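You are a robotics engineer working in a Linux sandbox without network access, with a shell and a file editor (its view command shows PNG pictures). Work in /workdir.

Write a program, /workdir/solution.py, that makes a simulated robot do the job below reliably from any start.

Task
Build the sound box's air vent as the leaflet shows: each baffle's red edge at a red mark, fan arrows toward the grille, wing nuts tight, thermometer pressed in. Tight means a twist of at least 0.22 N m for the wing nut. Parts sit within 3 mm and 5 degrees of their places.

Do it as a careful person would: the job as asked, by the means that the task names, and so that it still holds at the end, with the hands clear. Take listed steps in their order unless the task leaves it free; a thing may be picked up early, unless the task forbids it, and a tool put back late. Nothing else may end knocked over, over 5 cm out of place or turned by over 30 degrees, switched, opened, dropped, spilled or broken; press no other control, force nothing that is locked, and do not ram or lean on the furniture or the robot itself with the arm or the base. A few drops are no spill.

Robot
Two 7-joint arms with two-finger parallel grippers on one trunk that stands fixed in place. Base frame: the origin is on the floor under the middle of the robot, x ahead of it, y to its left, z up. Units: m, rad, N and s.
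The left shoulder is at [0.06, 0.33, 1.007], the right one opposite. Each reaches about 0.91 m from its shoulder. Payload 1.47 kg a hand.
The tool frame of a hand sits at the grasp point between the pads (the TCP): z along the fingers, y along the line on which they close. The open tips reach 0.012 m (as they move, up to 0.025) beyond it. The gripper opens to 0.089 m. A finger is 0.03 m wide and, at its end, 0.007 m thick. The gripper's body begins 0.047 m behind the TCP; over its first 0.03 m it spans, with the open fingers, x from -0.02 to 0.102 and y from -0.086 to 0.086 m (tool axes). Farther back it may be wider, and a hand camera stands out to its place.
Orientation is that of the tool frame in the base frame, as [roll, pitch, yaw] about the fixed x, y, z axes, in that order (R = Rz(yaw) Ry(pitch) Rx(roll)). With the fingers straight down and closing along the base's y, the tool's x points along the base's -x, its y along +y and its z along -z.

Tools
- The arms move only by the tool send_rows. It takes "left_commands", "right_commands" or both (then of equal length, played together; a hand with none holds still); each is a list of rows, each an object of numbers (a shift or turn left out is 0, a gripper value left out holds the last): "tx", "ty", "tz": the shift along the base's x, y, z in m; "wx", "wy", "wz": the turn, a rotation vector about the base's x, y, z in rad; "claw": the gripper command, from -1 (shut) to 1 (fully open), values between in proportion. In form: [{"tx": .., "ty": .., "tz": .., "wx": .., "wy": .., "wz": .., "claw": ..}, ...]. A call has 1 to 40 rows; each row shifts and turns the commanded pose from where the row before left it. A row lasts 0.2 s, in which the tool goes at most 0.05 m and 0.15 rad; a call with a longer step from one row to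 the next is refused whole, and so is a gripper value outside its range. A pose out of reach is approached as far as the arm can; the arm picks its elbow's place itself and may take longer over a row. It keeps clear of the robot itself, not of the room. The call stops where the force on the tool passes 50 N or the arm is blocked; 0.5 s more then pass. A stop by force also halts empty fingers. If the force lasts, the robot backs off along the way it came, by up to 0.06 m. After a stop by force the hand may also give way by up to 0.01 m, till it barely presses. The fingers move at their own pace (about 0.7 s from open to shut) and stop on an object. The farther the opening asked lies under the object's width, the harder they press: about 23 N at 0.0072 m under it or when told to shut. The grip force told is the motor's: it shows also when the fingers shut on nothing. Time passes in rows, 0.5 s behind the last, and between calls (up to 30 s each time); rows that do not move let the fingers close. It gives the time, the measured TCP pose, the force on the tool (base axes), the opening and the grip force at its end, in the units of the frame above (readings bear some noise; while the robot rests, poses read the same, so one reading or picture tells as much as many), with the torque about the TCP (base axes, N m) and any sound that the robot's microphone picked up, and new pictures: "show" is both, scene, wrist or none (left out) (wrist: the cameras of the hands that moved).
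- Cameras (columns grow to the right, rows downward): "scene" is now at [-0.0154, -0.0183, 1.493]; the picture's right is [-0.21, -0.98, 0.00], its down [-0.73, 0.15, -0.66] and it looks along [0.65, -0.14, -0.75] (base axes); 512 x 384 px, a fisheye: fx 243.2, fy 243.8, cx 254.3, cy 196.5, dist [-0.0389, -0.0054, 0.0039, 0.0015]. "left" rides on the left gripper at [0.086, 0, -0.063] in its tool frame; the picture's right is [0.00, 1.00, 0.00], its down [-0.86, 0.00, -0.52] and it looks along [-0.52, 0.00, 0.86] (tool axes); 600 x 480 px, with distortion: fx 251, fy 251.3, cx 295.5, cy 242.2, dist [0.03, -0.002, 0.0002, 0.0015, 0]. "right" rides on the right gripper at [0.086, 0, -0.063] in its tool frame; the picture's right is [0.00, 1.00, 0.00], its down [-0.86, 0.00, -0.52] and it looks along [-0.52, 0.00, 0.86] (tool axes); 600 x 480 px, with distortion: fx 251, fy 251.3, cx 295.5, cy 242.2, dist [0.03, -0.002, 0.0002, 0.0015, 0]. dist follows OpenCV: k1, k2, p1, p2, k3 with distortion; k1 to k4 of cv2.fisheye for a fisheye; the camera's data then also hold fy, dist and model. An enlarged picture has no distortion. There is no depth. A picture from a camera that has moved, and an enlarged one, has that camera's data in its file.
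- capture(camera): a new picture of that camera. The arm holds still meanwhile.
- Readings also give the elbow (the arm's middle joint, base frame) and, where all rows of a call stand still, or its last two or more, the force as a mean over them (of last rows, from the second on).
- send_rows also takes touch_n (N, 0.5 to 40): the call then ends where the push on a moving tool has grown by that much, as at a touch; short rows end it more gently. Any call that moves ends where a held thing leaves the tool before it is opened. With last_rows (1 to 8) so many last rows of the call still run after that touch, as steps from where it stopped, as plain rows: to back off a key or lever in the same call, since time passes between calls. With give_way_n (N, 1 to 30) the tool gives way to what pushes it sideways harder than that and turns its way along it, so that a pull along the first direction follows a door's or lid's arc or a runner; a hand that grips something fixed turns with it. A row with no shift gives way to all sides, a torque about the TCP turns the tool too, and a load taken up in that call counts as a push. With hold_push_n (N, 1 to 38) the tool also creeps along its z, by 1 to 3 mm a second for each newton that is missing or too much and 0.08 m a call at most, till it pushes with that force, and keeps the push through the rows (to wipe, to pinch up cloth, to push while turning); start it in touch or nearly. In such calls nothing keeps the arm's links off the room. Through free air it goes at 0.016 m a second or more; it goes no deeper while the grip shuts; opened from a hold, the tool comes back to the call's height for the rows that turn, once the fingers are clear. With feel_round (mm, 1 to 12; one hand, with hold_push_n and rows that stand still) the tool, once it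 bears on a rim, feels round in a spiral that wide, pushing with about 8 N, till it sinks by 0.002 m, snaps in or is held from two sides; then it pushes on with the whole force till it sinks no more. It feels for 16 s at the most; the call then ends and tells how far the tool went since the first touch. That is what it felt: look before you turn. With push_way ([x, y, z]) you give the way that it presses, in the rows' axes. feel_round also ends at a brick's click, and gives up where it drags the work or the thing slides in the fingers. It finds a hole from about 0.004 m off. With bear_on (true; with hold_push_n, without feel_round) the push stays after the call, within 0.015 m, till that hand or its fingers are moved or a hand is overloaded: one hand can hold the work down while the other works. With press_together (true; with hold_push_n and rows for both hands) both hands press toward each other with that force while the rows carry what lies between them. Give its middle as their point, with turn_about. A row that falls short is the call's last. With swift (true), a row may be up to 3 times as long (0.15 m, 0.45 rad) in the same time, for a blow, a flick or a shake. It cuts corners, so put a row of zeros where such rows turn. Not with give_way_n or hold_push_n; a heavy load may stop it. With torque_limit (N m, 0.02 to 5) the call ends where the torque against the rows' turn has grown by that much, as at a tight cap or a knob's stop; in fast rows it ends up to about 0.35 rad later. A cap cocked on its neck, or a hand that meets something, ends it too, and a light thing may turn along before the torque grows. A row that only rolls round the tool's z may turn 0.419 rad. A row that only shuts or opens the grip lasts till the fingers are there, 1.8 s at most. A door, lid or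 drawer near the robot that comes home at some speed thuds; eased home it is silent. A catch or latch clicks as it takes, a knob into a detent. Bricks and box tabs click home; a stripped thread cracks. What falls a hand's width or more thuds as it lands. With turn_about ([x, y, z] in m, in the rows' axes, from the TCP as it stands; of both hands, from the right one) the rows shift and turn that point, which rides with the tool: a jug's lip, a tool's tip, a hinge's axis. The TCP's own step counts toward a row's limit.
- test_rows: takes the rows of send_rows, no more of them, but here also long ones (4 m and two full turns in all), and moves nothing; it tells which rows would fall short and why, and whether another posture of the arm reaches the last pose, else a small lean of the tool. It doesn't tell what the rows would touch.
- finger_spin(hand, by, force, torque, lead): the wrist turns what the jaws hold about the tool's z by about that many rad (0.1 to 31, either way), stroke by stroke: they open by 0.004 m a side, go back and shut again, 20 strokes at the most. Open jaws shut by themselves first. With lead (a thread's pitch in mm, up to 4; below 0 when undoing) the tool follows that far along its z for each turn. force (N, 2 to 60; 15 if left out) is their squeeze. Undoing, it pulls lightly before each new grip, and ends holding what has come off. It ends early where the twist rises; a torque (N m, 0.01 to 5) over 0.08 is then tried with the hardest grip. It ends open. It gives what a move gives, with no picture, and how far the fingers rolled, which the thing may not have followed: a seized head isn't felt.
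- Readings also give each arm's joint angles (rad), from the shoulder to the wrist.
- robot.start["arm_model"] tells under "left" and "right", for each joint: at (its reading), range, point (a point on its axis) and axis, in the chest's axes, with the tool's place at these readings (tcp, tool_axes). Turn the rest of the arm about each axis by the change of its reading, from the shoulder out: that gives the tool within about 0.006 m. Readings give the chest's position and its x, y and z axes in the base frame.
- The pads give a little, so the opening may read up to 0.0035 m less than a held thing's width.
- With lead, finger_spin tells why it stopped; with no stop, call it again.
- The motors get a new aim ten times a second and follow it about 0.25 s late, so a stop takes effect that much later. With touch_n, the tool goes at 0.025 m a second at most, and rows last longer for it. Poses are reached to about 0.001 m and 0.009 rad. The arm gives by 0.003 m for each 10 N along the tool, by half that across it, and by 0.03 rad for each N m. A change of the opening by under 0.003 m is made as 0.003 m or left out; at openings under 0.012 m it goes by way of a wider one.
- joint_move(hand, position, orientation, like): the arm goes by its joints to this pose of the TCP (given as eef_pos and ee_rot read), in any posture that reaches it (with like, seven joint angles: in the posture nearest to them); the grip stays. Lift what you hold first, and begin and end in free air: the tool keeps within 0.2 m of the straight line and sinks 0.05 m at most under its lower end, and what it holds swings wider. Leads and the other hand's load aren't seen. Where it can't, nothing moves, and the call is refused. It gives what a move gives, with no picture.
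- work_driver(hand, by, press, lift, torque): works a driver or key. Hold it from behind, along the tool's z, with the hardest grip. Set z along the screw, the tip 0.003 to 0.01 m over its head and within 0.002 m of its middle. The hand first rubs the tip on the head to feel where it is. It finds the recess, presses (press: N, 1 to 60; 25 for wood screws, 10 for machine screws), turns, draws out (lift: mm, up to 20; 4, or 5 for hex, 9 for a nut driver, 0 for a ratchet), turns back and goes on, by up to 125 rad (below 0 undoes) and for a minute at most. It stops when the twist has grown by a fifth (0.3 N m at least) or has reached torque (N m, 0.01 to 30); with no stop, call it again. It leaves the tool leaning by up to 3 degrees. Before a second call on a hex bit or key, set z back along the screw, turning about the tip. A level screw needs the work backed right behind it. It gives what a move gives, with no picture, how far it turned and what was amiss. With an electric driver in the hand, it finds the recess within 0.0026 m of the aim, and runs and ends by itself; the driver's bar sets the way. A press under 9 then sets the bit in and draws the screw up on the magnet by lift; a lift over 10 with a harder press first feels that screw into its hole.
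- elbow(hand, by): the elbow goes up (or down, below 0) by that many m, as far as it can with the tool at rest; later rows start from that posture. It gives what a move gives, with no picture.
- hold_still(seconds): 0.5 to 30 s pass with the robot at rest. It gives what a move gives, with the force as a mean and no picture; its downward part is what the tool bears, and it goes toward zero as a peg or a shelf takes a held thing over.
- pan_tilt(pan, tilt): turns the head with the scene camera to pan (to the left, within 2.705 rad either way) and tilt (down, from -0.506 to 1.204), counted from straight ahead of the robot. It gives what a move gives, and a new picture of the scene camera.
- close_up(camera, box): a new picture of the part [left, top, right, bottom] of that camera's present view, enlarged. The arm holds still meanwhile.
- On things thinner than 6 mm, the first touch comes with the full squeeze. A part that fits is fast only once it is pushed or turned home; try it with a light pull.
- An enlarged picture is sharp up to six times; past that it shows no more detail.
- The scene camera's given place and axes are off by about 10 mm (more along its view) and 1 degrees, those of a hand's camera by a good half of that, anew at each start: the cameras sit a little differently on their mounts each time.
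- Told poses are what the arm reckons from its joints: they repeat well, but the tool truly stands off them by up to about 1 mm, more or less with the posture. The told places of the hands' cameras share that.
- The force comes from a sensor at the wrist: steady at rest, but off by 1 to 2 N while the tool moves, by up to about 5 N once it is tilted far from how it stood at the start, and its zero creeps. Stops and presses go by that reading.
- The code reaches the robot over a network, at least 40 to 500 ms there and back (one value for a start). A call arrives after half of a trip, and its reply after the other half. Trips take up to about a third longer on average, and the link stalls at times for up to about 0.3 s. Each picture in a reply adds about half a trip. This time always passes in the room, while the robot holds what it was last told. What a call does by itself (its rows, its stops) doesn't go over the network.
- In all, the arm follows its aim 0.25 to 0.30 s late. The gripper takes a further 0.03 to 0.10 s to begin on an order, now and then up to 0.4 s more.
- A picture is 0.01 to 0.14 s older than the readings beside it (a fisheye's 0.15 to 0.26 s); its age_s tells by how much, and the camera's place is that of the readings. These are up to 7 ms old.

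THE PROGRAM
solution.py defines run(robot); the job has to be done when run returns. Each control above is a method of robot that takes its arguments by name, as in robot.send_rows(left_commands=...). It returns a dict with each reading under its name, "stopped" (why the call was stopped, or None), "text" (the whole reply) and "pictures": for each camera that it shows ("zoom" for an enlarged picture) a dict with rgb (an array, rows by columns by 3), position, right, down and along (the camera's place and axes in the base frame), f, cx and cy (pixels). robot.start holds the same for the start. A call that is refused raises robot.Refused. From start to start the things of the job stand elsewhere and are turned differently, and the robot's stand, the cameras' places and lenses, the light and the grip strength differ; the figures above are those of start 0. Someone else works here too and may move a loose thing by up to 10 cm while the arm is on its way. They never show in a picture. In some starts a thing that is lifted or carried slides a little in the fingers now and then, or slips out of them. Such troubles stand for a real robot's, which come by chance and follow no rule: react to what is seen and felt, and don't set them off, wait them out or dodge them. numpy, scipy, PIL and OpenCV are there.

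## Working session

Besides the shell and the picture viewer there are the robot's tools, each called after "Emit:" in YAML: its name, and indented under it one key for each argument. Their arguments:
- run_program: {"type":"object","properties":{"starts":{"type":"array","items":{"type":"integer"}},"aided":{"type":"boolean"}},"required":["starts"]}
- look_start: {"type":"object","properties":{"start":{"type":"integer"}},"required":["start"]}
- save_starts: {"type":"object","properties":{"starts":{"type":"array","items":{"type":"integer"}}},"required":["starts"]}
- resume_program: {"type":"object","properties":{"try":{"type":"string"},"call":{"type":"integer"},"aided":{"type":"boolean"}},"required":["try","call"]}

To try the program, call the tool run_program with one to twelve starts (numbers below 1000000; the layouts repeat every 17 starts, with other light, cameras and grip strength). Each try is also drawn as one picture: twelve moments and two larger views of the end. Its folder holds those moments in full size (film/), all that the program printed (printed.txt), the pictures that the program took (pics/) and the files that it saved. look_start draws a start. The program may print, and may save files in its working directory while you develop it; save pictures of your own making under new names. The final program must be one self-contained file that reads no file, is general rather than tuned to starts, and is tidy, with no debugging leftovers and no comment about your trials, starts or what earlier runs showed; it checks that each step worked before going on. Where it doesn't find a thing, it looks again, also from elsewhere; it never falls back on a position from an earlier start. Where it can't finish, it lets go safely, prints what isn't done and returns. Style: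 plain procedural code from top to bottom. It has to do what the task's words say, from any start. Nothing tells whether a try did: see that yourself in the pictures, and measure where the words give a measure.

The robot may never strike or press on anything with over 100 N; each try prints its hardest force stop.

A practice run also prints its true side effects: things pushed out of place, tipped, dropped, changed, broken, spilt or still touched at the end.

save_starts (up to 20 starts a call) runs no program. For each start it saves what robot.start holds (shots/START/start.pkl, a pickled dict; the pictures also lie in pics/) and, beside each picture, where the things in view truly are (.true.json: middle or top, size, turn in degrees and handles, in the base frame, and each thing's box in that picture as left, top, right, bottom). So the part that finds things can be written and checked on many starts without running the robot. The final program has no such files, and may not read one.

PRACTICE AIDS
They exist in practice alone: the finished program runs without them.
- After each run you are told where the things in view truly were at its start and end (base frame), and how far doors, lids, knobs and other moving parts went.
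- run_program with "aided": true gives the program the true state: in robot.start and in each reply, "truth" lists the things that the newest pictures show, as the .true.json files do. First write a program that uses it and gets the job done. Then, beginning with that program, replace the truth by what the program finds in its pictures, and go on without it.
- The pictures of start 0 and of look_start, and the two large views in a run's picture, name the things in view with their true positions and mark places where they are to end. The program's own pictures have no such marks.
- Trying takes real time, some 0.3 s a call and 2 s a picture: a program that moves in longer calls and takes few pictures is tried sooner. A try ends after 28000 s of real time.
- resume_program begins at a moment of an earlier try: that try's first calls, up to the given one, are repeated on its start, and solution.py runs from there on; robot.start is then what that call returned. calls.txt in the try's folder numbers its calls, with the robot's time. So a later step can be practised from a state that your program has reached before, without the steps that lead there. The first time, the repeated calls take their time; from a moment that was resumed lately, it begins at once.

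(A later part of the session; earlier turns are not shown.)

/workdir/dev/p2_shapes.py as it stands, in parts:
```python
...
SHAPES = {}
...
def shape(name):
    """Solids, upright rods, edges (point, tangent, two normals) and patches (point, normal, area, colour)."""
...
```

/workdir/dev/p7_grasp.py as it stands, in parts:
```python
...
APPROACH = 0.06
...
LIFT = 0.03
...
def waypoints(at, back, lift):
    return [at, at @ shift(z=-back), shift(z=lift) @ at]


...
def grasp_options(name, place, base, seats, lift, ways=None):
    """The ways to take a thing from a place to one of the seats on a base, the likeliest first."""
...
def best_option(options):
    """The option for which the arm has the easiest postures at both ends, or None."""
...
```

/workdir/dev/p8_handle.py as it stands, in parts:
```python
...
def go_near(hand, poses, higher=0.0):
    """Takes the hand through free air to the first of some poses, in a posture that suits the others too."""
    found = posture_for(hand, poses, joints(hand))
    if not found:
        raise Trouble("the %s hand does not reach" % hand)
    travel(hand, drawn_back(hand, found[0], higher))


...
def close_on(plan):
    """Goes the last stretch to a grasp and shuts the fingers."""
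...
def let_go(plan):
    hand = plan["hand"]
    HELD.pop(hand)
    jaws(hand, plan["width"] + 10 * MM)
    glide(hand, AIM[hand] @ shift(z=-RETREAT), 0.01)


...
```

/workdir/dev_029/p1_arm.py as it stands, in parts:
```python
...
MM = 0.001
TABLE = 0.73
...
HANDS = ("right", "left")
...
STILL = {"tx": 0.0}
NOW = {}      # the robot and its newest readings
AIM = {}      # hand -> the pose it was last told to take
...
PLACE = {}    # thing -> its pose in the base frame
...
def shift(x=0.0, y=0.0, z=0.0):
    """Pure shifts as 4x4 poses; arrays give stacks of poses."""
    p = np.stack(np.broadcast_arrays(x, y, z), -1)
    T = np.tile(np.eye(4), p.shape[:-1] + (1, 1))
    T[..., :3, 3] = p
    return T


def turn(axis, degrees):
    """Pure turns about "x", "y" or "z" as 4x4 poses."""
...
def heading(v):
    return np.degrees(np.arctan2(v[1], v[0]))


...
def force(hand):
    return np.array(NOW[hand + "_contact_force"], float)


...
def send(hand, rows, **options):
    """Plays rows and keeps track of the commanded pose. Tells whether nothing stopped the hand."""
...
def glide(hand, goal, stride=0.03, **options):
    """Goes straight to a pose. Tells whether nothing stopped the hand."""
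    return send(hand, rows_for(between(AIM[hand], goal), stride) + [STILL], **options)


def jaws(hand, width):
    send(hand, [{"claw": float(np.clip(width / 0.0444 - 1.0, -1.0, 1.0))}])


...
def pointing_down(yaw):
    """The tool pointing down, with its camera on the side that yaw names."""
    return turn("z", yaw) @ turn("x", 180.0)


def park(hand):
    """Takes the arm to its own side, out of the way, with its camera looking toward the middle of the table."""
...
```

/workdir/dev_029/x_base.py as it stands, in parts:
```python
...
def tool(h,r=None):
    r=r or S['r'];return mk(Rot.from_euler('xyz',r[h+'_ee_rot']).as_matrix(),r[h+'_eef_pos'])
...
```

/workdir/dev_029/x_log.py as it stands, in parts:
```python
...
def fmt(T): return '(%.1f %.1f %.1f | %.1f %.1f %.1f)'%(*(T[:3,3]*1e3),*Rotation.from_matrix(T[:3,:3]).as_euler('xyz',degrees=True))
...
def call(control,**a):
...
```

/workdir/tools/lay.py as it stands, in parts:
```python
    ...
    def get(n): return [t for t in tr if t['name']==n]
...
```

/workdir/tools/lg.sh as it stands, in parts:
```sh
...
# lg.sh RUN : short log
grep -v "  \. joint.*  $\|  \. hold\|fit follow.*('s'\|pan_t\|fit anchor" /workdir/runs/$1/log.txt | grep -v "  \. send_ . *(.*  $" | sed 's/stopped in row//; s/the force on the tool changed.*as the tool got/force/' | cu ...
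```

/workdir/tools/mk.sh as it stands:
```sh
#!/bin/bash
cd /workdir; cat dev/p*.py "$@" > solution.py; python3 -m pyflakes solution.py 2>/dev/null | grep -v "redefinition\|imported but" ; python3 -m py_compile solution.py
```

Emit:
run_program:
  starts: [100,101,102,103,104,105,106,107,108,109]

```text
start 100: the program ran to its end; ended at 996 s after 524 calls; force stops 0; side effects: none; picture: runs/034_start100/film.png
truly, at the start (base frame, m): plywood duct middle [0.601, -0.109, 0.79], turned -79.0 degrees; green grille middle [0.45, -0.451, 0.781], turned -76.0 degrees; fan middle [0.466, -0.514, 0.78], turned 104.0 degrees; baffle board middle [0.511, 0.324, 0.781], turned -87.0 degrees; baffle board middle [0.514, 0.274, 0.781], turned -87.0 degrees; baffle board middle [0.516, 0.224, 0.781], turned -87.0 degrees; baffle board middle [0.519, 0.174, 0.781], turned -87.0 degrees; dust filter middle [0.435, -0.392, 0.781], turned -76.0 degrees; duct lid middle [0.393, -0.124, 0.746], turned -92.0 degrees; wing nut middle [0.59, -0.367, 0.799], turned 5.0 degrees; wing nut middle [0.594, -0.422, 0.799], turned 5.0 degrees; dial thermometer middle [0.829, -0.493, 0.742], turned -149.0 degrees; wing nut holder middle [0.595, -0.427, 0.762], turned -85.0 degrees; fan holder middle [0.451, -0.455, 0.741], turned -76.0 degrees; leaflet middle [0.862, -0.159, 0.863], turned -94.0 degrees; baffle holder middle [0.515, 0.249, 0.741], turned -87.0 degrees
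truly, at the end (base frame, m): plywood duct middle [0.602, -0.108, 0.79], turned -79.0 degrees; baffle board middle [0.592, -0.053, 0.786], turned -79.0 degrees; baffle board middle [0.61, -0.148, 0.786], turned -79.0 degrees; baffle board middle [0.6, -0.101, 0.786], turned 101.0 degrees; baffle board middle [0.62, -0.194, 0.786], turned 101.0 degrees; dust filter middle [0.629, -0.242, 0.786], turned -79.0 degrees; duct lid middle [0.602, -0.107, 0.851], turned -79.0 degrees; wing nut middle [0.638, -0.292, 0.853], turned -172.0 degrees; wing nut middle [0.566, 0.075, 0.853], turned -138.0 degrees; dial thermometer middle [0.586, -0.029, 0.823], turned -140.0 degrees; fan holder middle [0.451, -0.455, 0.741], turned -76.0 degrees
The air vent is built.

start 101: the program ran to its end; ended at 931 s after 507 calls; force stops 0; side effects: none; picture: runs/034_start101/film.png
truly, at the start (base frame, m): plywood duct middle [0.586, -0.137, 0.79], turned -87.0 degrees; green grille middle [0.353, -0.479, 0.781], turned -90.0 degrees; fan middle [0.353, -0.544, 0.78], turned 90.0 degrees; baffle board middle [0.57, 0.274, 0.781], turned -127.0 degrees; baffle board middle [0.54, 0.234, 0.781], turned -127.0 degrees; baffle board middle [0.509, 0.194, 0.781], turned -127.0 degrees; baffle board middle [0.479, 0.154, 0.781], turned -127.0 degrees; dust filter middle [0.353, -0.419, 0.781], turned -90.0 degrees; duct lid middle [0.389, -0.122, 0.746], turned -95.0 degrees; wing nut middle [0.589, -0.413, 0.799], turned -2.0 degrees; wing nut middle [0.587, -0.468, 0.799], turned -2.0 degrees; dial thermometer middle [0.702, -0.59, 0.742], turned -50.0 degrees; baffle holder middle [0.525, 0.214, 0.741], turned -127.0 degrees; fan holder middle [0.353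, -0.484, 0.741], turned -90.0 degrees; wing nut holder middle [0.587, -0.473, 0.762], turned -92.0 degrees
truly, at the end (base frame, m): plywood duct middle [0.587, -0.137, 0.79], turned -87.0 degrees; baffle board middle [0.587, -0.13, 0.786], turned 93.0 degrees; baffle board middle [0.584, -0.082, 0.786], turned -87.0 degrees; baffle board middle [0.589, -0.177, 0.786], turned -87.0 degrees; baffle board middle [0.591, -0.225, 0.786], turned 93.0 degrees; dust filter middle [0.593, -0.273, 0.786], turned -87.0 degrees; duct lid middle [0.587, -0.137, 0.851], turned -87.0 degrees; wing nut middle [0.596, -0.324, 0.853], turned -92.0 degrees; wing nut middle [0.578, 0.05, 0.853], turned -119.0 degrees; dial thermometer middle [0.584, -0.058, 0.823], turned -160.0 degrees; fan holder middle [0.353, -0.483, 0.741], turned -90.0 degrees; wing nut holder middle [0.587, -0.473, 0.762], turned -92.0 degrees
The air vent is built.

start 102: the program ran to its end; ended at 1041 s after 572 calls; force stops 0; side effects: none; picture: runs/034_start102/film.png
truly, at the start (base frame, m): plywood duct middle [0.694, -0.141, 0.79], turned -92.0 degrees; green grille middle [0.573, -0.469, 0.781], turned -91.0 degrees; fan middle [0.554, -0.638, 0.776], turned 155.0 degrees; baffle board middle [0.607, 0.282, 0.781], turned -119.0 degrees; baffle board middle [0.583, 0.238, 0.781], turned -119.0 degrees; baffle board middle [0.559, 0.195, 0.781], turned -119.0 degrees; baffle board middle [0.535, 0.151, 0.781], turned -119.0 degrees; dust filter middle [0.573, -0.409, 0.781], turned -91.0 degrees; duct lid middle [0.536, -0.136, 0.746], turned -94.0 degrees; wing nut middle [0.794, -0.401, 0.799], turned -11.0 degrees; dial thermometer middle [0.674, -0.64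, 0.742], turned 171.0 degrees; baffle holder middle [0.571, 0.216, 0.741], turned -119.0 degrees; fan holder middle [0.573, -0.474, 0.741], turned -91.0 degrees
truly, at the end (base frame, m): plywood duct middle [0.679, -0.133, 0.79], turned -89.0 degrees; baffle board middle [0.68, -0.173, 0.786], turned -89.0 degrees; baffle board middle [0.679, -0.077, 0.786], turned -89.0 degrees; baffle board middle [0.679, -0.125, 0.786], turned 91.0 degrees; baffle board middle [0.681, -0.222, 0.786], turned 91.0 degrees; dust filter middle [0.683, -0.269, 0.786], turned -89.0 degrees; duct lid middle [0.68, -0.133, 0.851], turned -89.0 degrees; wing nut middle [0.675, 0.054, 0.853], turned 118.0 degrees; dial thermometer middle [0.678, -0.053, 0.823], turned 127.0 degrees; fan holder middle [0.573, -0.474, 0.741], turned -91.0 degrees
The air vent is built.

start 103: the program ran to its end; ended at 964 s after 509 calls; force stops 0; side effects: none; picture: runs/034_start103/film.png
truly, at the start (base frame, m): plywood duct middle [0.581, -0.095, 0.79], turned -87.0 degrees; green grille middle [0.408, -0.412, 0.781], turned -89.0 degrees; fan middle [0.357, -0.592, 0.776], turned 136.0 degrees; baffle board middle [0.447, 0.319, 0.781], turned -78.0 degrees; baffle board middle [0.458, 0.271, 0.781], turned -78.0 degrees; baffle board middle [0.468, 0.222, 0.781], turned -78.0 degrees; baffle board middle [0.479, 0.173, 0.781], turned -78.0 degrees; dust filter middle [0.407, -0.352, 0.781], turned -89.0 degrees; duct lid middle [0.352, -0.094, 0.746], turned -91.0 degrees; wing nut middle [0.624, -0.345, 0.799], turned 8.0 degrees; wing nut middle [0.631, -0.399, 0.799], turned 8.0 degrees; dial thermometer middle [0.525, -0.541, 0.742], turned 26.0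 degrees; baffle holder middle [0.463, 0.246, 0.741], turned -78.0 degrees; fan holder middle [0.408, -0.417, 0.741], turned -89.0 degrees; wing nut holder middle [0.632, -0.404, 0.762], turned -82.0 degrees
truly, at the end (base frame, m): plywood duct middle [0.581, -0.094, 0.79], turned -87.0 degrees; baffle board middle [0.579, -0.039, 0.786], turned -87.0 degrees; baffle board middle [0.583, -0.135, 0.786], turned -87.0 degrees; baffle board middle [0.581, -0.086, 0.786], turned 93.0 degrees; baffle board middle [0.585, -0.182, 0.786], turned 93.0 degrees; dust filter middle [0.588, -0.23, 0.786], turned -87.0 degrees; duct lid middle [0.581, -0.094, 0.851], turned -87.0 degrees; wing nut middle [0.59, -0.281, 0.853], turned 62.0 degrees; wing nut middle [0.572, 0.092, 0.853], turned 178.0 degrees; dial thermometer middle [0.577, -0.014, 0.823], turned 40.0 degrees; fan holder middle [0.408, -0.417, 0.741], turned -89.0 degrees
The air vent is built.

start 104: the program ran to its end; ended at 979 s after 539 calls; force stops 0; side effects: none; picture: runs/034_start104/film.png
truly, at the start (base frame, m): plywood duct middle [0.645, -0.036, 0.79], turned -104.0 degrees; green grille middle [0.522, -0.385, 0.781], turned -95.0 degrees; fan middle [0.516, -0.45, 0.78], turned 85.0 degrees; baffle board middle [0.548, 0.39, 0.781], turned -114.0 degrees; baffle board middle [0.528, 0.344, 0.781], turned -114.0 degrees; baffle board middle [0.508, 0.299, 0.781], turned -114.0 degrees; baffle board middle [0.488, 0.253, 0.781], turned -114.0 degrees; dust filter middle [0.528, -0.326, 0.781], turned -95.0 degrees; duct lid middle [0.435, -0.01, 0.746], turned -90.0 degrees; wing nut middle [0.657, -0.315, 0.799], turned -6.0 degrees; wing nut middle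 [0.65, -0.37, 0.799], turned -6.0 degrees; dial thermometer middle [0.8, -0.312, 0.742], turned 174.0 degrees; baffle holder middle [0.518, 0.321, 0.741], turned -114.0 degrees; fan holder middle [0.522, -0.39, 0.741], turned -95.0 degrees; wing nut holder middle [0.65, -0.374, 0.762], turned -96.0 degrees
truly, at the end (base frame, m): plywood duct middle [0.647, -0.036, 0.79], turned -105.0 degrees; baffle board middle [0.625, -0.121, 0.786], turned 75.0 degrees; baffle board middle [0.651, -0.028, 0.786], turned 75.0 degrees; baffle board middle [0.637, -0.074, 0.786], turned -105.0 degrees; baffle board middle [0.662, 0.019, 0.786], turned -105.0 degrees; dust filter middle [0.614, -0.167, 0.786], turned -105.0 degrees; duct lid middle [0.648, -0.036, 0.851], turned -105.0 degrees; wing nut middle [0.695, 0.145, 0.853], turned 131.0 degrees; wing nut middle [0.6, -0.217, 0.853], turned -135.0 degrees; dial thermometer middle [0.668, 0.042, 0.823], turned 82.0 degrees; fan holder middle [0.522, -0.391, 0.741], turned -95.0 degrees
The air vent is built.

start 105: the program ran to its end; ended at 991 s after 515 calls; force stops 0; side effects: none; picture: runs/034_start105/film.png
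truly, at the start (base frame, m): plywood duct middle [0.6, -0.144, 0.79], turned -72.0 degrees; green grille middle [0.426, -0.479, 0.781], turned -77.0 degrees; fan middle [0.58, -0.653, 0.776], turned 86.0 degrees; baffle board middle [0.521, 0.313, 0.781], turned -79.0 degrees; baffle board middle [0.531, 0.264, 0.781], turned -79.0 degrees; baffle board middle [0.54, 0.215, 0.781], turned -79.0 degrees; baffle board middle [0.549, 0.165, 0.781], turned -79.0 degrees; dust filter middle [0.412, -0.421, 0.781], turned -77.0 degrees; duct lid middle [0.396, -0.134, 0.746], turned -93.0 degrees; wing nut middle [0.591, -0.414, 0.799], turned 6.0 degrees; wing nut middle [0.596, -0.468, 0.799], turned 6.0 degrees; dial thermometer middle [0.708, -0.434, 0.742], turned 43.0 degrees; wing nut holder middle [0.597, -0.473, 0.762], turned -84.0 degrees; baffle holder middle [0.535, 0.239, 0.741], turned -79.0 degrees; fan holder middle [0.428, -0.484, 0.741], turned -77.0 degrees; leaflet middle [0.88, -0.06, 0.863], turned -99.0 degrees
truly, at the end (base frame, m): plywood duct middle [0.602, -0.144, 0.79], turned -72.0 degrees; baffle board middle [0.585, -0.091, 0.786], turned -72.0 degrees; baffle board middle [0.615, -0.182, 0.786], turned -72.0 degrees; baffle board middle [0.599, -0.137, 0.786], turned 108.0 degrees; baffle board middle [0.629, -0.228, 0.786], turned 108.0 degrees; duct lid middle [0.602, -0.144, 0.851], turned -72.0 degrees; wing nut middle [0.544, 0.034, 0.853], turned -167.0 degrees; wing nut middle [0.659, -0.322, 0.853], turned 76.0 degrees; dial thermometer middle [0.577, -0.068, 0.823], turned 78.0 degrees; fan holder middle [0.428, -0.484, 0.741], turned -77.0 degrees; wing nut holder middle [0.597, -0.473, 0.762], turned -84.0 degrees
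The air vent is built.

start 106: the program ran to its end; ended at 1067 s after 563 calls; force stops 0; side effects: none; picture: runs/034_start106/film.png
truly, at the start (base frame, m): plywood duct middle [0.599, 0.008, 0.79], turned -93.0 degrees; green grille middle [0.53, -0.33, 0.781], turned -90.0 degrees; fan middle [0.506, -0.53, 0.776], turned -11.0 degrees; baffle board middle [0.579, 0.445, 0.781], turned -61.0 degrees; baffle board middle [0.603, 0.401, 0.781], turned -61.0 degrees; baffle board middle [0.628, 0.357, 0.781], turned -61.0 degrees; baffle board middle [0.652, 0.313, 0.781], turned -61.0 degrees; dust filter middle [0.53, -0.27, 0.781], turned -90.0 degrees; duct lid middle [0.452, 0.003, 0.746], turned -91.0 degrees; wing nut middle [0.641, -0.266, 0.799], turned 1.0 degrees; wing nut middle [0.641, -0.321, 0.799], turned 1.0 degrees; dial thermometer middle [0.784, -0.374, 0.742], turned 119.0 degrees
truly, at the end (base frame, m): plywood duct middle [0.598, 0.008, 0.79], turned -93.0 degrees; green grille middle [0.605, 0.158, 0.786], turned -93.0 degrees; baffle board middle [0.602, 0.064, 0.786], turned -93.0 degrees; baffle board middle [0.597, -0.032, 0.786], turned -93.0 degrees; baffle board middle [0.599, 0.016, 0.786], turned 87.0 degrees; baffle board middle [0.594, -0.08, 0.786], turned 87.0 degrees; dust filter middle [0.592, -0.128, 0.786], turned -92.0 degrees; duct lid middle [0.599, 0.008, 0.851], turned -93.0 degrees; wing nut middle [0.589, -0.179, 0.853], turned 30.0 degrees; wing nut middle [0.608, 0.195, 0.853], turned 57.0 degrees; dial thermometer middle [0.603, 0.088, 0.823], turned 156.0 degrees
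The air vent is built.

start 107: the program ran to its end; ended at 1218 s after 564 calls; force stops 0; side effects: none; picture: runs/034_start107/film.png
truly, at the start (base frame, m): plywood duct middle [0.699, -0.001, 0.79], turned -79.0 degrees; green grille middle [0.575, -0.333, 0.781], turned -93.0 degrees; fan middle [0.641, -0.464, 0.776], turned -102.0 degrees; baffle board middle [0.664, 0.451, 0.781], turned -105.0 degrees; baffle board middle [0.65, 0.402, 0.781], turned -105.0 degrees; baffle board middle [0.637, 0.354, 0.781], turned -105.0 degrees; baffle board middle [0.624, 0.306, 0.781], turned -105.0 degrees; dust filter middle [0.578, -0.273, 0.781], turned -93.0 degrees; duct lid middle [0.493, -0.02, 0.746], turned -88.0 degrees; wing nut middle [0.716, -0.254, 0.799], turned -3.0 degrees; wing nut middle [0.713, -0.309, 0.799], turned -3.0 degrees; dial thermometer middle [0.886, -0.356, 0.742], turned -79.0 degrees
truly, at the end (base frame, m): plywood duct middle [0.686, -0.002, 0.79], turned -81.0 degrees; baffle board middle [0.692, -0.042, 0.786], turned -81.0 degrees; baffle board middle [0.684, 0.005, 0.786], turned 99.0 degrees; baffle board middle [0.699, -0.09, 0.786], turned 99.0 degrees; dust filter middle [0.708, -0.137, 0.786], turned -81.0 degrees; duct lid middle [0.687, -0.002, 0.851], turned -81.0 degrees; wing nut middle [0.715, -0.187, 0.853], turned 156.0 degrees; wing nut middle [0.657, 0.183, 0.853], turned 63.0 degrees; dial thermometer middle [0.674, 0.077, 0.823], turned 124.0 degrees
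The air vent is built.

start 108: the program ran to its end; ended at 1059 s after 558 calls; force stops 0; side effects: none; picture: runs/034_start108/film.png
truly, at the start (base frame, m): plywood duct middle [0.706, -0.009, 0.79], turned -74.0 degrees; green grille middle [0.544, -0.372, 0.781], turned -91.0 degrees; fan middle [0.666, -0.495, 0.776], turned -45.0 degrees; baffle board middle [0.507, 0.425, 0.781], turned -84.0 degrees; baffle board middle [0.512, 0.375, 0.781], turned -84.0 degrees; baffle board middle [0.518, 0.326, 0.781], turned -84.0 degrees; baffle board middle [0.523, 0.276, 0.781], turned -84.0 degrees; dust filter middle [0.545, -0.312, 0.781], turned -91.0 degrees; duct lid middle [0.496, -0.011, 0.746], turned -93.0 degrees; wing nut middle [0.707, -0.262, 0.799], turned -5.0 degrees; wing nut middle [0.703, -0.317, 0.799], turned -5.0 degrees; dial thermometer middle [0.835, -0.387, 0.742], turned -33.0 degrees; baffle holder middle [0.515, 0.351, 0.741], turned -84.0 degrees; fan holder middle [0.544, -0.377, 0.741], turned -91.0 degrees; wing nut holder middle [0.702, -0.322, 0.762], turned -95.0 degrees
truly, at the end (base frame, m): plywood duct middle [0.689, -0.021, 0.79], turned -80.0 degrees; baffle board middle [0.705, -0.107, 0.786], turned 101.0 degrees; baffle board middle [0.697, -0.061, 0.786], turned -80.0 degrees; baffle board middle [0.688, -0.013, 0.786], turned 101.0 degrees; baffle board middle [0.68, 0.034, 0.786], turned -80.0 degrees; dust filter middle [0.713, -0.155, 0.786], turned -79.0 degrees; duct lid middle [0.689, -0.02, 0.851], turned -80.0 degrees; wing nut middle [0.656, 0.163, 0.853], turned 62.0 degrees; wing nut middle [0.722, -0.205, 0.853], turned 158.0 degrees; dial thermometer middle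 [0.675, 0.058, 0.823], turned 98.0 degrees
The air vent is built.

start 109: the program ran to its end; ended at 1053 s after 530 calls; force stops 0; side effects: none; picture: runs/034_start109/film.png
truly, at the start (base frame, m): plywood duct middle [0.62, -0.135, 0.79], turned -103.0 degrees; green grille middle [0.458, -0.48, 0.781], turned -82.0 degrees; fan middle [0.677, -0.651, 0.776], turned 8.0 degrees; baffle board middle [0.484, 0.282, 0.781], turned -59.0 degrees; baffle board middle [0.51, 0.239, 0.781], turned -59.0 degrees; baffle board middle [0.535, 0.196, 0.781], turned -59.0 degrees; baffle board middle [0.561, 0.153, 0.781], turned -59.0 degrees; dust filter middle [0.45, -0.421, 0.781], turned -82.0 degrees; duct lid middle [0.444, -0.117, 0.746], turned -91.0 degrees; wing nut middle [0.588, -0.41, 0.799], turned 6.0 degrees; wing nut middle [0.594, -0.465, 0.799], turned 6.0 degrees; dial thermometer middle [0.6, -0.525, 0.773], turned -84.0 degrees; baffle holder middle [0.522, 0.217, 0.741], turned -59.0 degrees; fan holder middle [0.459, -0.485, 0.741], turned -82.0 degrees; wing nut holder middle [0.595, -0.47, 0.762], turned -84.0 degrees
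truly, at the end (base frame, m): plywood duct middle [0.621, -0.134, 0.79], turned -103.0 degrees; baffle board middle [0.634, -0.08, 0.786], turned -102.0 degrees; baffle board middle [0.613, -0.174, 0.786], turned -103.0 degrees; baffle board middle [0.601, -0.22, 0.786], turned 77.0 degrees; baffle board middle [0.622, -0.126, 0.786], turned 77.0 degrees; dust filter middle [0.59, -0.267, 0.786], turned -103.0 degrees; duct lid middle [0.621, -0.134, 0.851], turned -103.0 degrees; wing nut middle [0.579, -0.317, 0.853], turned 136.0 degrees; wing nut middle [0.663, 0.048, 0.853], turned 166.0 degrees; dial thermometer middle [0.639, -0.056, 0.823], turned -176.0 degrees; fan holder middle [0.459, -0.485, 0.741], turned -82.0 degrees; wing nut holder middle [0.595, -0.47, 0.762], turned -84.0 degrees
Trouble: the thermometer did not go home
The air vent is built.
```

```bash
cd /workdir; cp solution.py sol_034.py; cp -r dev dev_034; ls runs/034_start109 runs/034_start109/film; tail -45 runs/034_start109/calls.txt | tr '\n' ';'
```

```text
runs/034_start109:
calls.txt
film
film.png
pics
printed.txt
solution.py

runs/034_start109/film:
00_0s.png
01_44s.png
02_66s.png
03_138s.png
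04_204s.png
05_264s.png
06_338s.png
07_430s.png
08_532s.png
09_729s.png
10_899s.png
11_1053s.png
486 965.3 s joint_move;487 966.5 s hold_still;488 970.4 s send_rows;489 977.1 s send_rows;490 978.3 s send_rows;491 979.8 s send_rows;492 981.9 s joint_move;493 984.0 s joint_move;494 985.2 s hold_still;495 986.1 s joint_move;496 987.3 s hold_still;497 988.5 s pan_tilt;498 988.7 s close_up;499 989.1 s close_up;500 989.5 s close_up;501 989.9 s close_up;502 990.2 s close_up;503 990.7 s close_up;504 1003.0 s joint_move;505 1004.1 s hold_still;506 1006.9 s joint_move;507 1008.9 s joint_move;508 1010.1 s hold_still;509 1010.3 s close_up;510 1013.2 s joint_move;511 1014.3 s hold_still;512 1014.5 s close_up;513 1016.3 s joint_move;514 1017.5 s hold_still;515 1017.6 s close_up;516 1024.2 s joint_move;517 1025.4 s hold_still;518 1026.9 s send_rows;519 1029.4 s joint_move;520 1030.5 s hold_still;521 1034.5 s send_rows;522 1041.3 s send_rows;523 1042.4 s send_rows;524 1043.9 s send_rows;525 1044.0 s close_up;526 1047.2 s joint_move;527 1049.3 s joint_move;528 1050.5 s hold_still;529 1051.4 s joint_move;530 1052.6 s hold_still;
```

View /workdir/runs/034_start109/film.png

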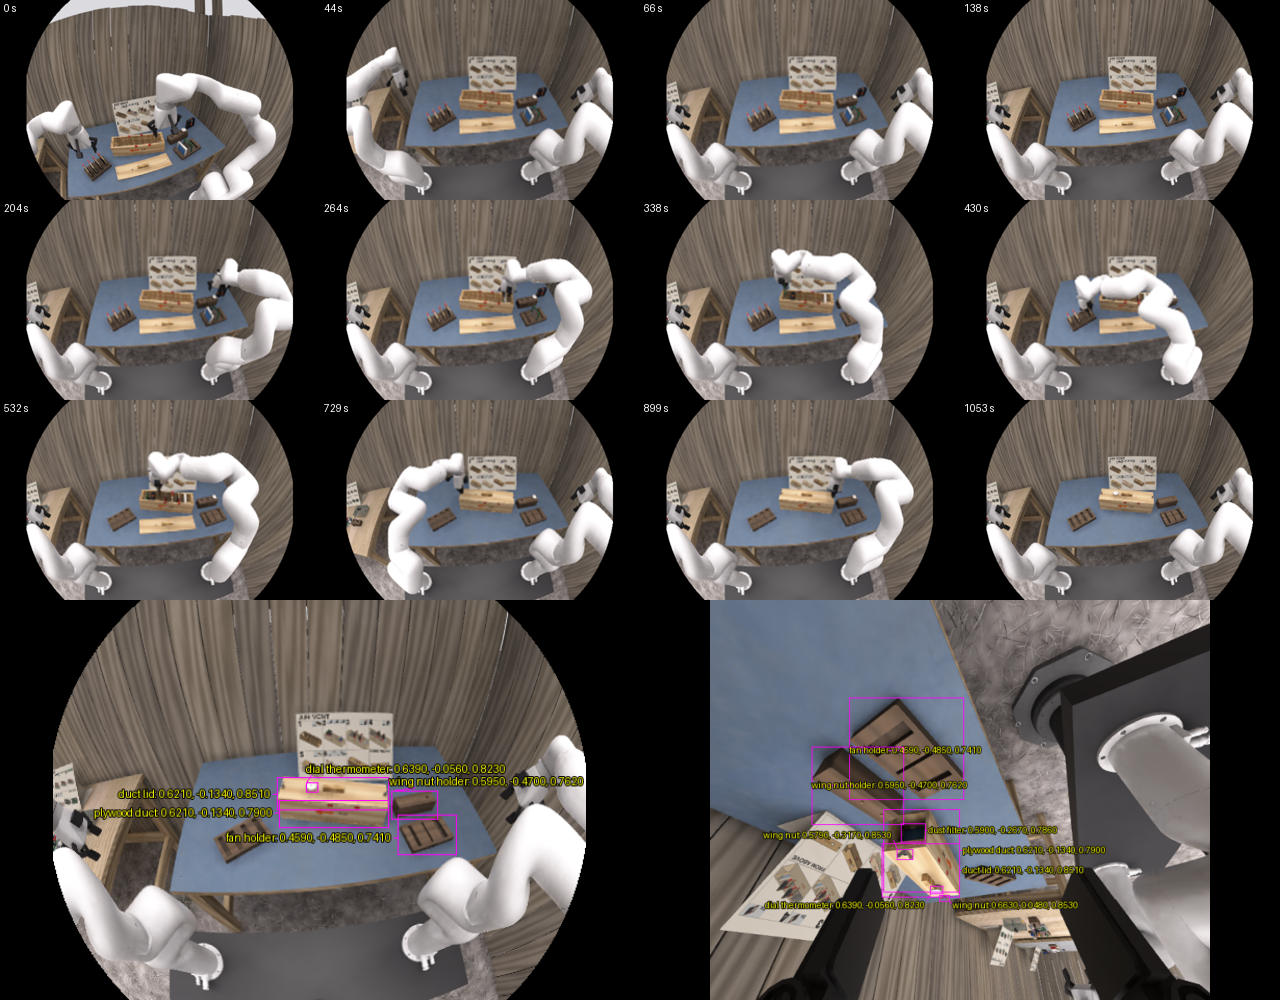

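```bash
cd /workdir && for r in runs/029_* runs/018_* runs/016_*; do grep -B1 "hold_push_n': 30" $r/log.txt | cut -c1-230 | sed "s/{'hold_push_n': 30, 'push_way': \[0, 0, -1\]}/PUSH/; s/stopped in row//; s/the force on the tool changed.*//; s/M \[.*\] w/w/"; done
```

```text
[587 1298]   . send_ r {'touch_n': 3} (673.1 -50.3 887.6 | -170.0 0.1 -89.9) F [-0.2, -0.7, 0.2] w 0.0 g 22.8 STOP  17 (right hand): 
[588 1305]   . send_ r PUSH (673.7 -49.5 886.0 | -169.1 0.3 -90.0) F [-13.5, -6.6, 29.8] w 0.0 g 22.7  snap
[544 1161]   . send_ l {'touch_n': 3} (660.0 40.7 888.6 | -169.9 0.1 -90.0) F [-1.0, 0.3, 0.1] w 0.0 g 22.6 STOP  16 (left hand): 
[545 1168]   . send_ l PUSH (662.5 40.0 887.1 | -168.7 -0.2 -90.0) F [-11.7, 5.9, 30.3] w 0.0 g 22.3  snap
[702 1424]   . send_ l {'touch_n': 3} (603.0 86.5 887.4 | 179.8 -0.1 -179.9) F [1.0, 0.4, 0.2] w 0.0 g 22.6 STOP  17 (left hand): 
[703 1431]   . send_ l PUSH (603.7 86.1 886.3 | 179.9 0.2 -179.9) F [-12.2, 7.6, 30.8] w 0.0 g 21.8  snap
[547 1006]   . send_ l {'touch_n': 3} (669.4 62.4 887.8 | -170.0 0.0 -149.9) F [0.4, 0.3, 0.1] w 0.0 g 22.6 STOP  17 (left hand): 
[548 1012]   . send_ l PUSH (670.4 61.8 886.7 | -169.3 0.2 -150.0) F [-14.1, 5.6, 29.2] w 0.0 g 22.7  snap
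[521 1023]   . send_ r {'touch_n': 3} (594.6 -81.4 887.7 | -179.8 0.1 -0.2) F [0.8, 0.0, 0.3] w 0.0 g 21.5 STOP  17 (right hand): 
[522 1029]   . send_ r PUSH (595.2 -81.0 886.3 | -179.6 -0.2 -0.3) F [-11.1, -5.3, 29.1] w 0.0 g 20.7  snap
[543 1140]   . send_ l {'touch_n': 3} (632.5 24.5 888.9 | 180.0 -4.9 -30.0) F [0.2, -0.1, 0.4] w 0.0 g 22.0 STOP  16 (left hand): 
[544 1146]   . send_ l PUSH (633.1 24.4 887.2 | -179.9 -5.1 -30.0) F [-12.1, 6.7, 29.8] w 0.0 g 21.4  snap
[549 1078]   . send_ r {'touch_n': 3} (627.0 -119.7 887.7 | 179.9 0.0 179.9) F [0.0, -0.4, 0.8] w 0.0 g 22.4 STOP  17 (right hand): 
[550 1084]   . send_ r PUSH (627.8 -119.2 886.5 | 179.8 0.2 179.9) F [-11.6, -5.2, 29.0] w 0.0 g 21.5  snap
[509 1035]   . send_ r {'touch_n': 3} (583.1 -57.1 888.0 | 179.9 0.1 179.8) F [-0.2, -0.4, 0.7] w 0.0 g 21.7 STOP  17 (right hand): 
[510 1042]   . send_ r PUSH (583.5 -56.8 886.8 | 179.7 0.3 179.8) F [-10.8, -6.4, 29.4] w 0.0 g 22.0  snap
[656 1130]   . send_ l {'touch_n': 3} (703.5 96.0 888.1 | 169.5 -0.2 60.2) F [0.0, -0.3, 0.4] w 0.0 g 22.6 STOP  17 (left hand): 
[657 1137]   . send_ l PUSH (704.7 96.1 886.6 | 168.7 -0.2 60.1) F [-14.7, 5.8, 30.1] w 0.0 g 22.7  snap
[565 1191]   . send_ r {'touch_n': 3} (639.7 -80.2 888.0 | -179.7 -0.1 -123.8) F [0.2, -0.5, 1.0] w 0.0 g 22.0 STOP  18 (right hand): 
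[566 1197]   . send_ r PUSH (640.7 -79.8 886.7 | -179.5 0.1 -123.9) F [-13.6, -5.5, 29.4] w 0.0 g 22.0  snap
[642 1192]   . send_ r {'touch_n': 3} (628.0 -118.8 887.3 | 180.0 0.0 -101.2) F [1.0, 0.4, 1.1] w 0.0 g 21.0 STOP  17 (right hand): 
[643 1199]   . send_ r PUSH (628.8 -118.6 886.2 | -179.6 0.1 -101.3) F [-12.7, -5.4, 30.7] w 0.0 g 21.4  snap
[758 1679]   . send_ r {'touch_n': 3} (584.5 -32.9 889.3 | 179.5 -0.2 102.5) F [0.4, 0.0, 0.9] w 0.0 g 16.9 STOP  16 (right hand): 
[759 1686]   . send_ r PUSH (585.7 -32.5 887.9 | 179.1 -0.2 102.4) F [-12.0, -7.8, 29.3] w 0.0 g 21.5  snap
[531 1015]   . send_ l {'touch_n': 3} (615.9 17.4 888.2 | -179.6 0.0 -138.5) F [0.2, -0.1, 1.3] w 0.0 g 22.6 STOP  18 (left hand): 
[532 1022]   . send_ l PUSH (616.6 16.8 887.1 | -179.1 0.1 -138.5) F [-10.7, 6.1, 28.8] w 0.0 g 21.6  snap
[533 1300]   . send_ l {'touch_n': 3} (632.5 26.1 887.3 | 175.0 0.0 28.1) F [-0.4, 0.7, 0.3] w 0.0 g 18.9 STOP  17 (left hand): 
[534 1307]   . send_ l PUSH (633.4 25.7 886.0 | 174.5 -0.3 28.0) F [-13.6, 8.3, 29.7] w 0.0 g 19.2  snap
[530 949]   . send_ r {'touch_n': 3} (581.5 -58.8 887.4 | -179.7 -0.3 92.6) F [-0.4, -0.5, 1.4] w 0.0 g 14.0 STOP  18 (right hand): 
[531 956]   . send_ r PUSH (582.4 -58.4 885.8 | 179.8 -0.3 92.5) F [-11.5, -6.3, 29.8] w 0.0 g 20.8  snap
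[489 1094]   . send_ l {'touch_n': 3} (660.8 41.1 888.1 | -169.8 -0.1 -74.1) F [-0.1, 1.0, -0.1] w 0.0 g 22.7 STOP  16 (left hand): 
[490 1101]   . send_ l PUSH (661.8 40.7 886.9 | -169.1 -0.4 -74.0) F [-13.1, 7.7, 29.6] w 0.0 g 22.6  snap
[495 1168]   . send_ r {'touch_n': 3} (574.5 -67.8 888.0 | -179.5 -0.1 -131.6) F [-0.5, 0.5, 0.3] w 0.0 g 22.4 STOP  17 (right hand): 
[496 1176]   . send_ r PUSH (575.3 -67.3 886.4 | -179.4 0.1 -131.7) F [-13.9, -6.2, 30.9] w 0.0 g 21.8  snap
[472 1045]   . send_ r {'touch_n': 3} (596.0 -80.5 888.0 | -179.9 0.0 116.3) F [0.0, 0.4, 1.2] w 0.0 g 22.0 STOP  18 (right hand): 
[473 1052]   . send_ r PUSH (597.6 -80.0 886.6 | 179.6 0.0 116.3) F [-11.7, -5.1, 29.9] w 0.0 g 22.2  snap
```

```bash
cd /workdir && cat tools/lay.py | head -50; cat > /tmp/xr.py <<'EOT'
def run(robot):
    NOW.update(robot.start, robot=robot)
    for hand in HANDS: AIM[hand]=tool(hand)
    hand=min(HANDS,key=lambda h:tool(h)[2,3])
    print('before',fmt(tool(hand)),force(hand))
    r=call('send_rows',**{hand+'_commands':[STILL]*30},hold_push_n=30,push_way=[0,0,-1]);AIM[hand]=tool(hand)
    print('after',fmt(tool(hand)),force(hand),r.get('heard'),r['stopped'])
    glide(hand,shift(z=.04)@AIM[hand]);jaws(hand,.089)
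    SHAPES['duct']=shape('closed duct');PLACE['duct']=shift(.621,-.134,TABLE)@turn('z',77.)
    park(hand)
    def nuts():
        call('capture',camera='scene');return sorted([t for t in NOW['truth'] if t['name']=='wing nut'],key=lambda t:t['centre'][1])
    for k,hand in enumerate(('right','left')):
        t=nuts()[k];print(t)
        T=shift(*t['centre'][:2],TABLE+.114)@turn('z',t['yaw']);PLACE['wing nut 1']=T
        both=[(shift(z=38*MM)@pointing_down(np.array([0.,180.])),3*MM,17*MM,0.)]
        plan=best_option([o for o in grasp_options('wing nut 1',T,None,[T],0.,both) if o['hand']==hand])
        at,before,lifted=waypoints(T@plan['grasp'],APPROACH,LIFT)
        jaws(hand,.03);go_near(hand,[before,at,lifted]);close_on(plan)
        s=-1 if k==0 else 1
        for i in range(8 if k==0 else 16):
            send(hand,[{'wz':s*.02}]+[STILL]*2);print('%.1f %.2f'%(heading(tool(hand)[:,0]),NOW[hand+'_wrist_torque'][2]),end=' | ')
        let_go(plan);park(hand);print('\nnow yaw',nuts()[k]['yaw'])
EOT
tools/mk.sh dev/x_log.py /tmp/xr.py
```

```text
import json,pickle,glob,numpy as np
def load_src(*files):
    G={}
    exec(compile(''.join(open('/workdir/dev/'+f).read() for f in files),'sol','exec'),G)
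    return G
def truths(s):
    T={}
    def add(t):
        for k in T:
            if k[0]==t['name'] and np.linalg.norm(np.subtract(k[1],t['centre']))<0.01: return
        T[(t['name'],tuple(t['centre']))]=t
    for c in ['scene','right','left']:
        for t in json.load(open(f'/workdir/shots/{s}/pics/000_{c}.true.json'))['things']: add(t)
    return list(T.values())
def places(G,tr):
    shift,turn,TABLE=G['shift'],G['turn'],G['TABLE'];P={}
    def get(n): return [t for t in tr if t['name']==n]
    for d in get('plywood duct'): P['duct']=shift(*d['centre'][:2],TABLE)@turn('z',d['yaw']+180)
    for d in get('duct lid'): P['lid']=shift(*d['centre'][:2],d['foot_top_z'][0])@turn('z',d['yaw']+180)
    for i,d in enumerate(sorted(get('baffle board'),key=lambda t:t['centre'][1])): P['baffle %d'%(i+1)]=shift(*d['centre'])@turn('z',d['yaw'])
    for n,m in (('dust filter','filter'),('green grille','grille'),('fan','fan')):
        for d in get(n): P[m]=shift(*d['centre'])@turn('z',d['yaw']+180)
    for n,m in (('baffle holder','rack 1'),('fan holder','rack 2'),('wing nut holder','nut holder')):
        for d in get(n): P[m]=shift(*d['centre'][:2],TABLE)@turn('z',d['yaw'])
    if 'rack 2' not in P and 'grille' in P: P['rack 2']=P['grille']@turn('z',180)@shift(.005,0,-.051)
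    for i,d in enumerate(sorted(get('wing nut'),key=lambda t:-t['centre'][1])): P['wing nut %d'%(i+1)]=shift(*d['centre'][:2],d['foot_top_z'][0])@turn('z',d['yaw'])
    if 'nut holder' not in P and 'wing nut 1' in P: P['nut holder']=P['wing nut 1']@turn('z',-90)@shift(.06,0,-.06)
    if 'nut holder' in P:
        for i,x in enumerate((-.06,-.005)): P.setdefault('wing nut %d'%(i+1),P['nut holder']@shift(x,0,.06)@turn('z',90))
    for d in get('dial thermometer'):
        P['thermometer']=shift(*d['centre'])@turn('z',d['yaw'])@turn('x',d['tilt'])@shift(z=.033)
    for d in get('leaflet'): P['leaflet']=shift(*d['centre'])@turn('z',d['yaw']%180-180)@turn('x',63.)
    if 'leaflet' not in P and 'duct' in P: P['leaflet']=shift(P['duct'][0,3]+.23,P['duct'][1,3]+.05,.863)@turn('z',-90)@turn('x',63.)
    return P
import cv2
def overlay(G,view,things,size=None,crop=None):
    im=view['rgb'][:,:,::-1].copy();K=2;im=cv2.resize(im,None,fx=K,fy=K,interpolation=cv2.INTER_CUBIC);allu=[]
    for n,T in things:
        p,nr,at,w,sg=G['matches'](n,T,view,1.2)
        if not len(p): continue
        u=G['project'](view,G['carry'](T,p));hit=(w>.25)&(abs(at-(u*nr).sum(1))<2*sg);allu.append(u)
        for a,h in zip((u+.5)*K-.5,hit): cv2.circle(im,tuple(int(x) for x in a*16),28,(0,255,0) if h else (255,0,255),-1,cv2.LINE_AA,4)
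    if crop and allu:
        u=np.concatenate(allu[:1])*K;c=(u.min(0)+u.max(0))/2;r=int(np.ptp(u,axis=0).max()/2*crop)+10
        im=cv2.getRectSubPix(im,(int(2.5*r),2*r),tuple(float(x) for x in c))
    return cv2.resize(im,(size,size*4//5),interpolation=cv2.INTER_AREA) if size else im
def grid(ims,cols,out='pics/m.png'):
    ims=ims+[ims[0]*0]*(-len(ims)%cols)
    cv2.imwrite(out,np.vstack([np.hstack(ims[i:i+cols]) for i in range(0,len(ims),cols)]))
def load_cal(G,s):
```

Emit:
resume_program:
  try: "runs/034_start109"
  call: 488
  aided: true

```text
start 109: the program ran to its end; ended at 1067 s after 58 calls; force stops 0; side effects: none; picture: runs/035_start109/film.png
truly, at the start (base frame, m): plywood duct middle [0.62, -0.135, 0.79], turned -103.0 degrees; green grille middle [0.458, -0.48, 0.781], turned -82.0 degrees; fan middle [0.677, -0.651, 0.776], turned 8.0 degrees; baffle board middle [0.484, 0.282, 0.781], turned -59.0 degrees; baffle board middle [0.51, 0.239, 0.781], turned -59.0 degrees; baffle board middle [0.535, 0.196, 0.781], turned -59.0 degrees; baffle board middle [0.561, 0.153, 0.781], turned -59.0 degrees; dust filter middle [0.45, -0.421, 0.781], turned -82.0 degrees; duct lid middle [0.444, -0.117, 0.746], turned -91.0 degrees; wing nut middle [0.588, -0.41, 0.799], turned 6.0 degrees; wing nut middle [0.594, -0.465, 0.799], turned 6.0 degrees; dial thermometer middle [0.6, -0.525, 0.773], turned -84.0 degrees; baffle holder middle [0.522, 0.217, 0.741], turned -59.0 degrees; fan holder middle [0.459, -0.485, 0.741], turned -82.0 degrees; wing nut holder middle [0.595, -0.47, 0.762], turned -84.0 degrees
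truly, at the end (base frame, m): plywood duct middle [0.62, -0.135, 0.79], turned -103.0 degrees; baffle board middle [0.633, -0.081, 0.786], turned -103.0 degrees; baffle board middle [0.612, -0.175, 0.786], turned -103.0 degrees; baffle board middle [0.6, -0.221, 0.786], turned 77.0 degrees; baffle board middle [0.621, -0.127, 0.786], turned 77.0 degrees; dust filter middle [0.589, -0.268, 0.786], turned -103.0 degrees; duct lid middle [0.62, -0.135, 0.851], turned -103.0 degrees; wing nut middle [0.578, -0.318, 0.853], turned 128.0 degrees; wing nut middle [0.662, 0.047, 0.853], turned -176.0 degrees; dial thermometer middle [0.638, -0.057, 0.823], turned -178.0 degrees; fan holder middle [0.459, -0.485, 0.741], turned -82.0 degrees; wing nut holder middle [0.595, -0.47, 0.762], turned -84.0 degrees
before (637.6 -58.2 890.1 | -180.0 -4.9 89.9) [-0.2 -0.1  1. ]
after (639.3 -58.5 888.3 | 179.3 -4.5 89.7) [-12.5  -6.6  30.6] snap None
{'name': 'wing nut', 'centre': [0.578, -0.317, 0.853], 'size': [0.038, 0.014, 0.019], 'yaw': 136.0, 'tilt': 0, 'foot_top_z': [0.844, 0.863]}
135.4 0.32 | 134.4 0.38 | 133.3 0.40 | 132.1 0.37 | 130.9 0.42 | 130.0 0.40 | 128.6 0.46 | 127.7 0.45 | 
now yaw 128.0
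{'name': 'wing nut', 'centre': [0.662, 0.047, 0.853], 'size': [0.038, 0.014, 0.019], 'yaw': 166.0, 'tilt': 0, 'foot_top_z': [0.844, 0.863]}
-13.4 -0.26 | -12.4 -0.30 | -11.1 -0.32 | -10.0 -0.30 | -8.9 -0.27 | -7.8 -0.27 | -6.6 -0.23 | -5.5 -0.24 | -4.3 -0.25 | -3.1 -0.21 | -1.9 -0.21 | -0.7 -0.19 | 0.6 -0.18 | 1.8 -0.18 | 2.8 -0.19 | 4.1 -0.16 | 
now yaw -176.0
```

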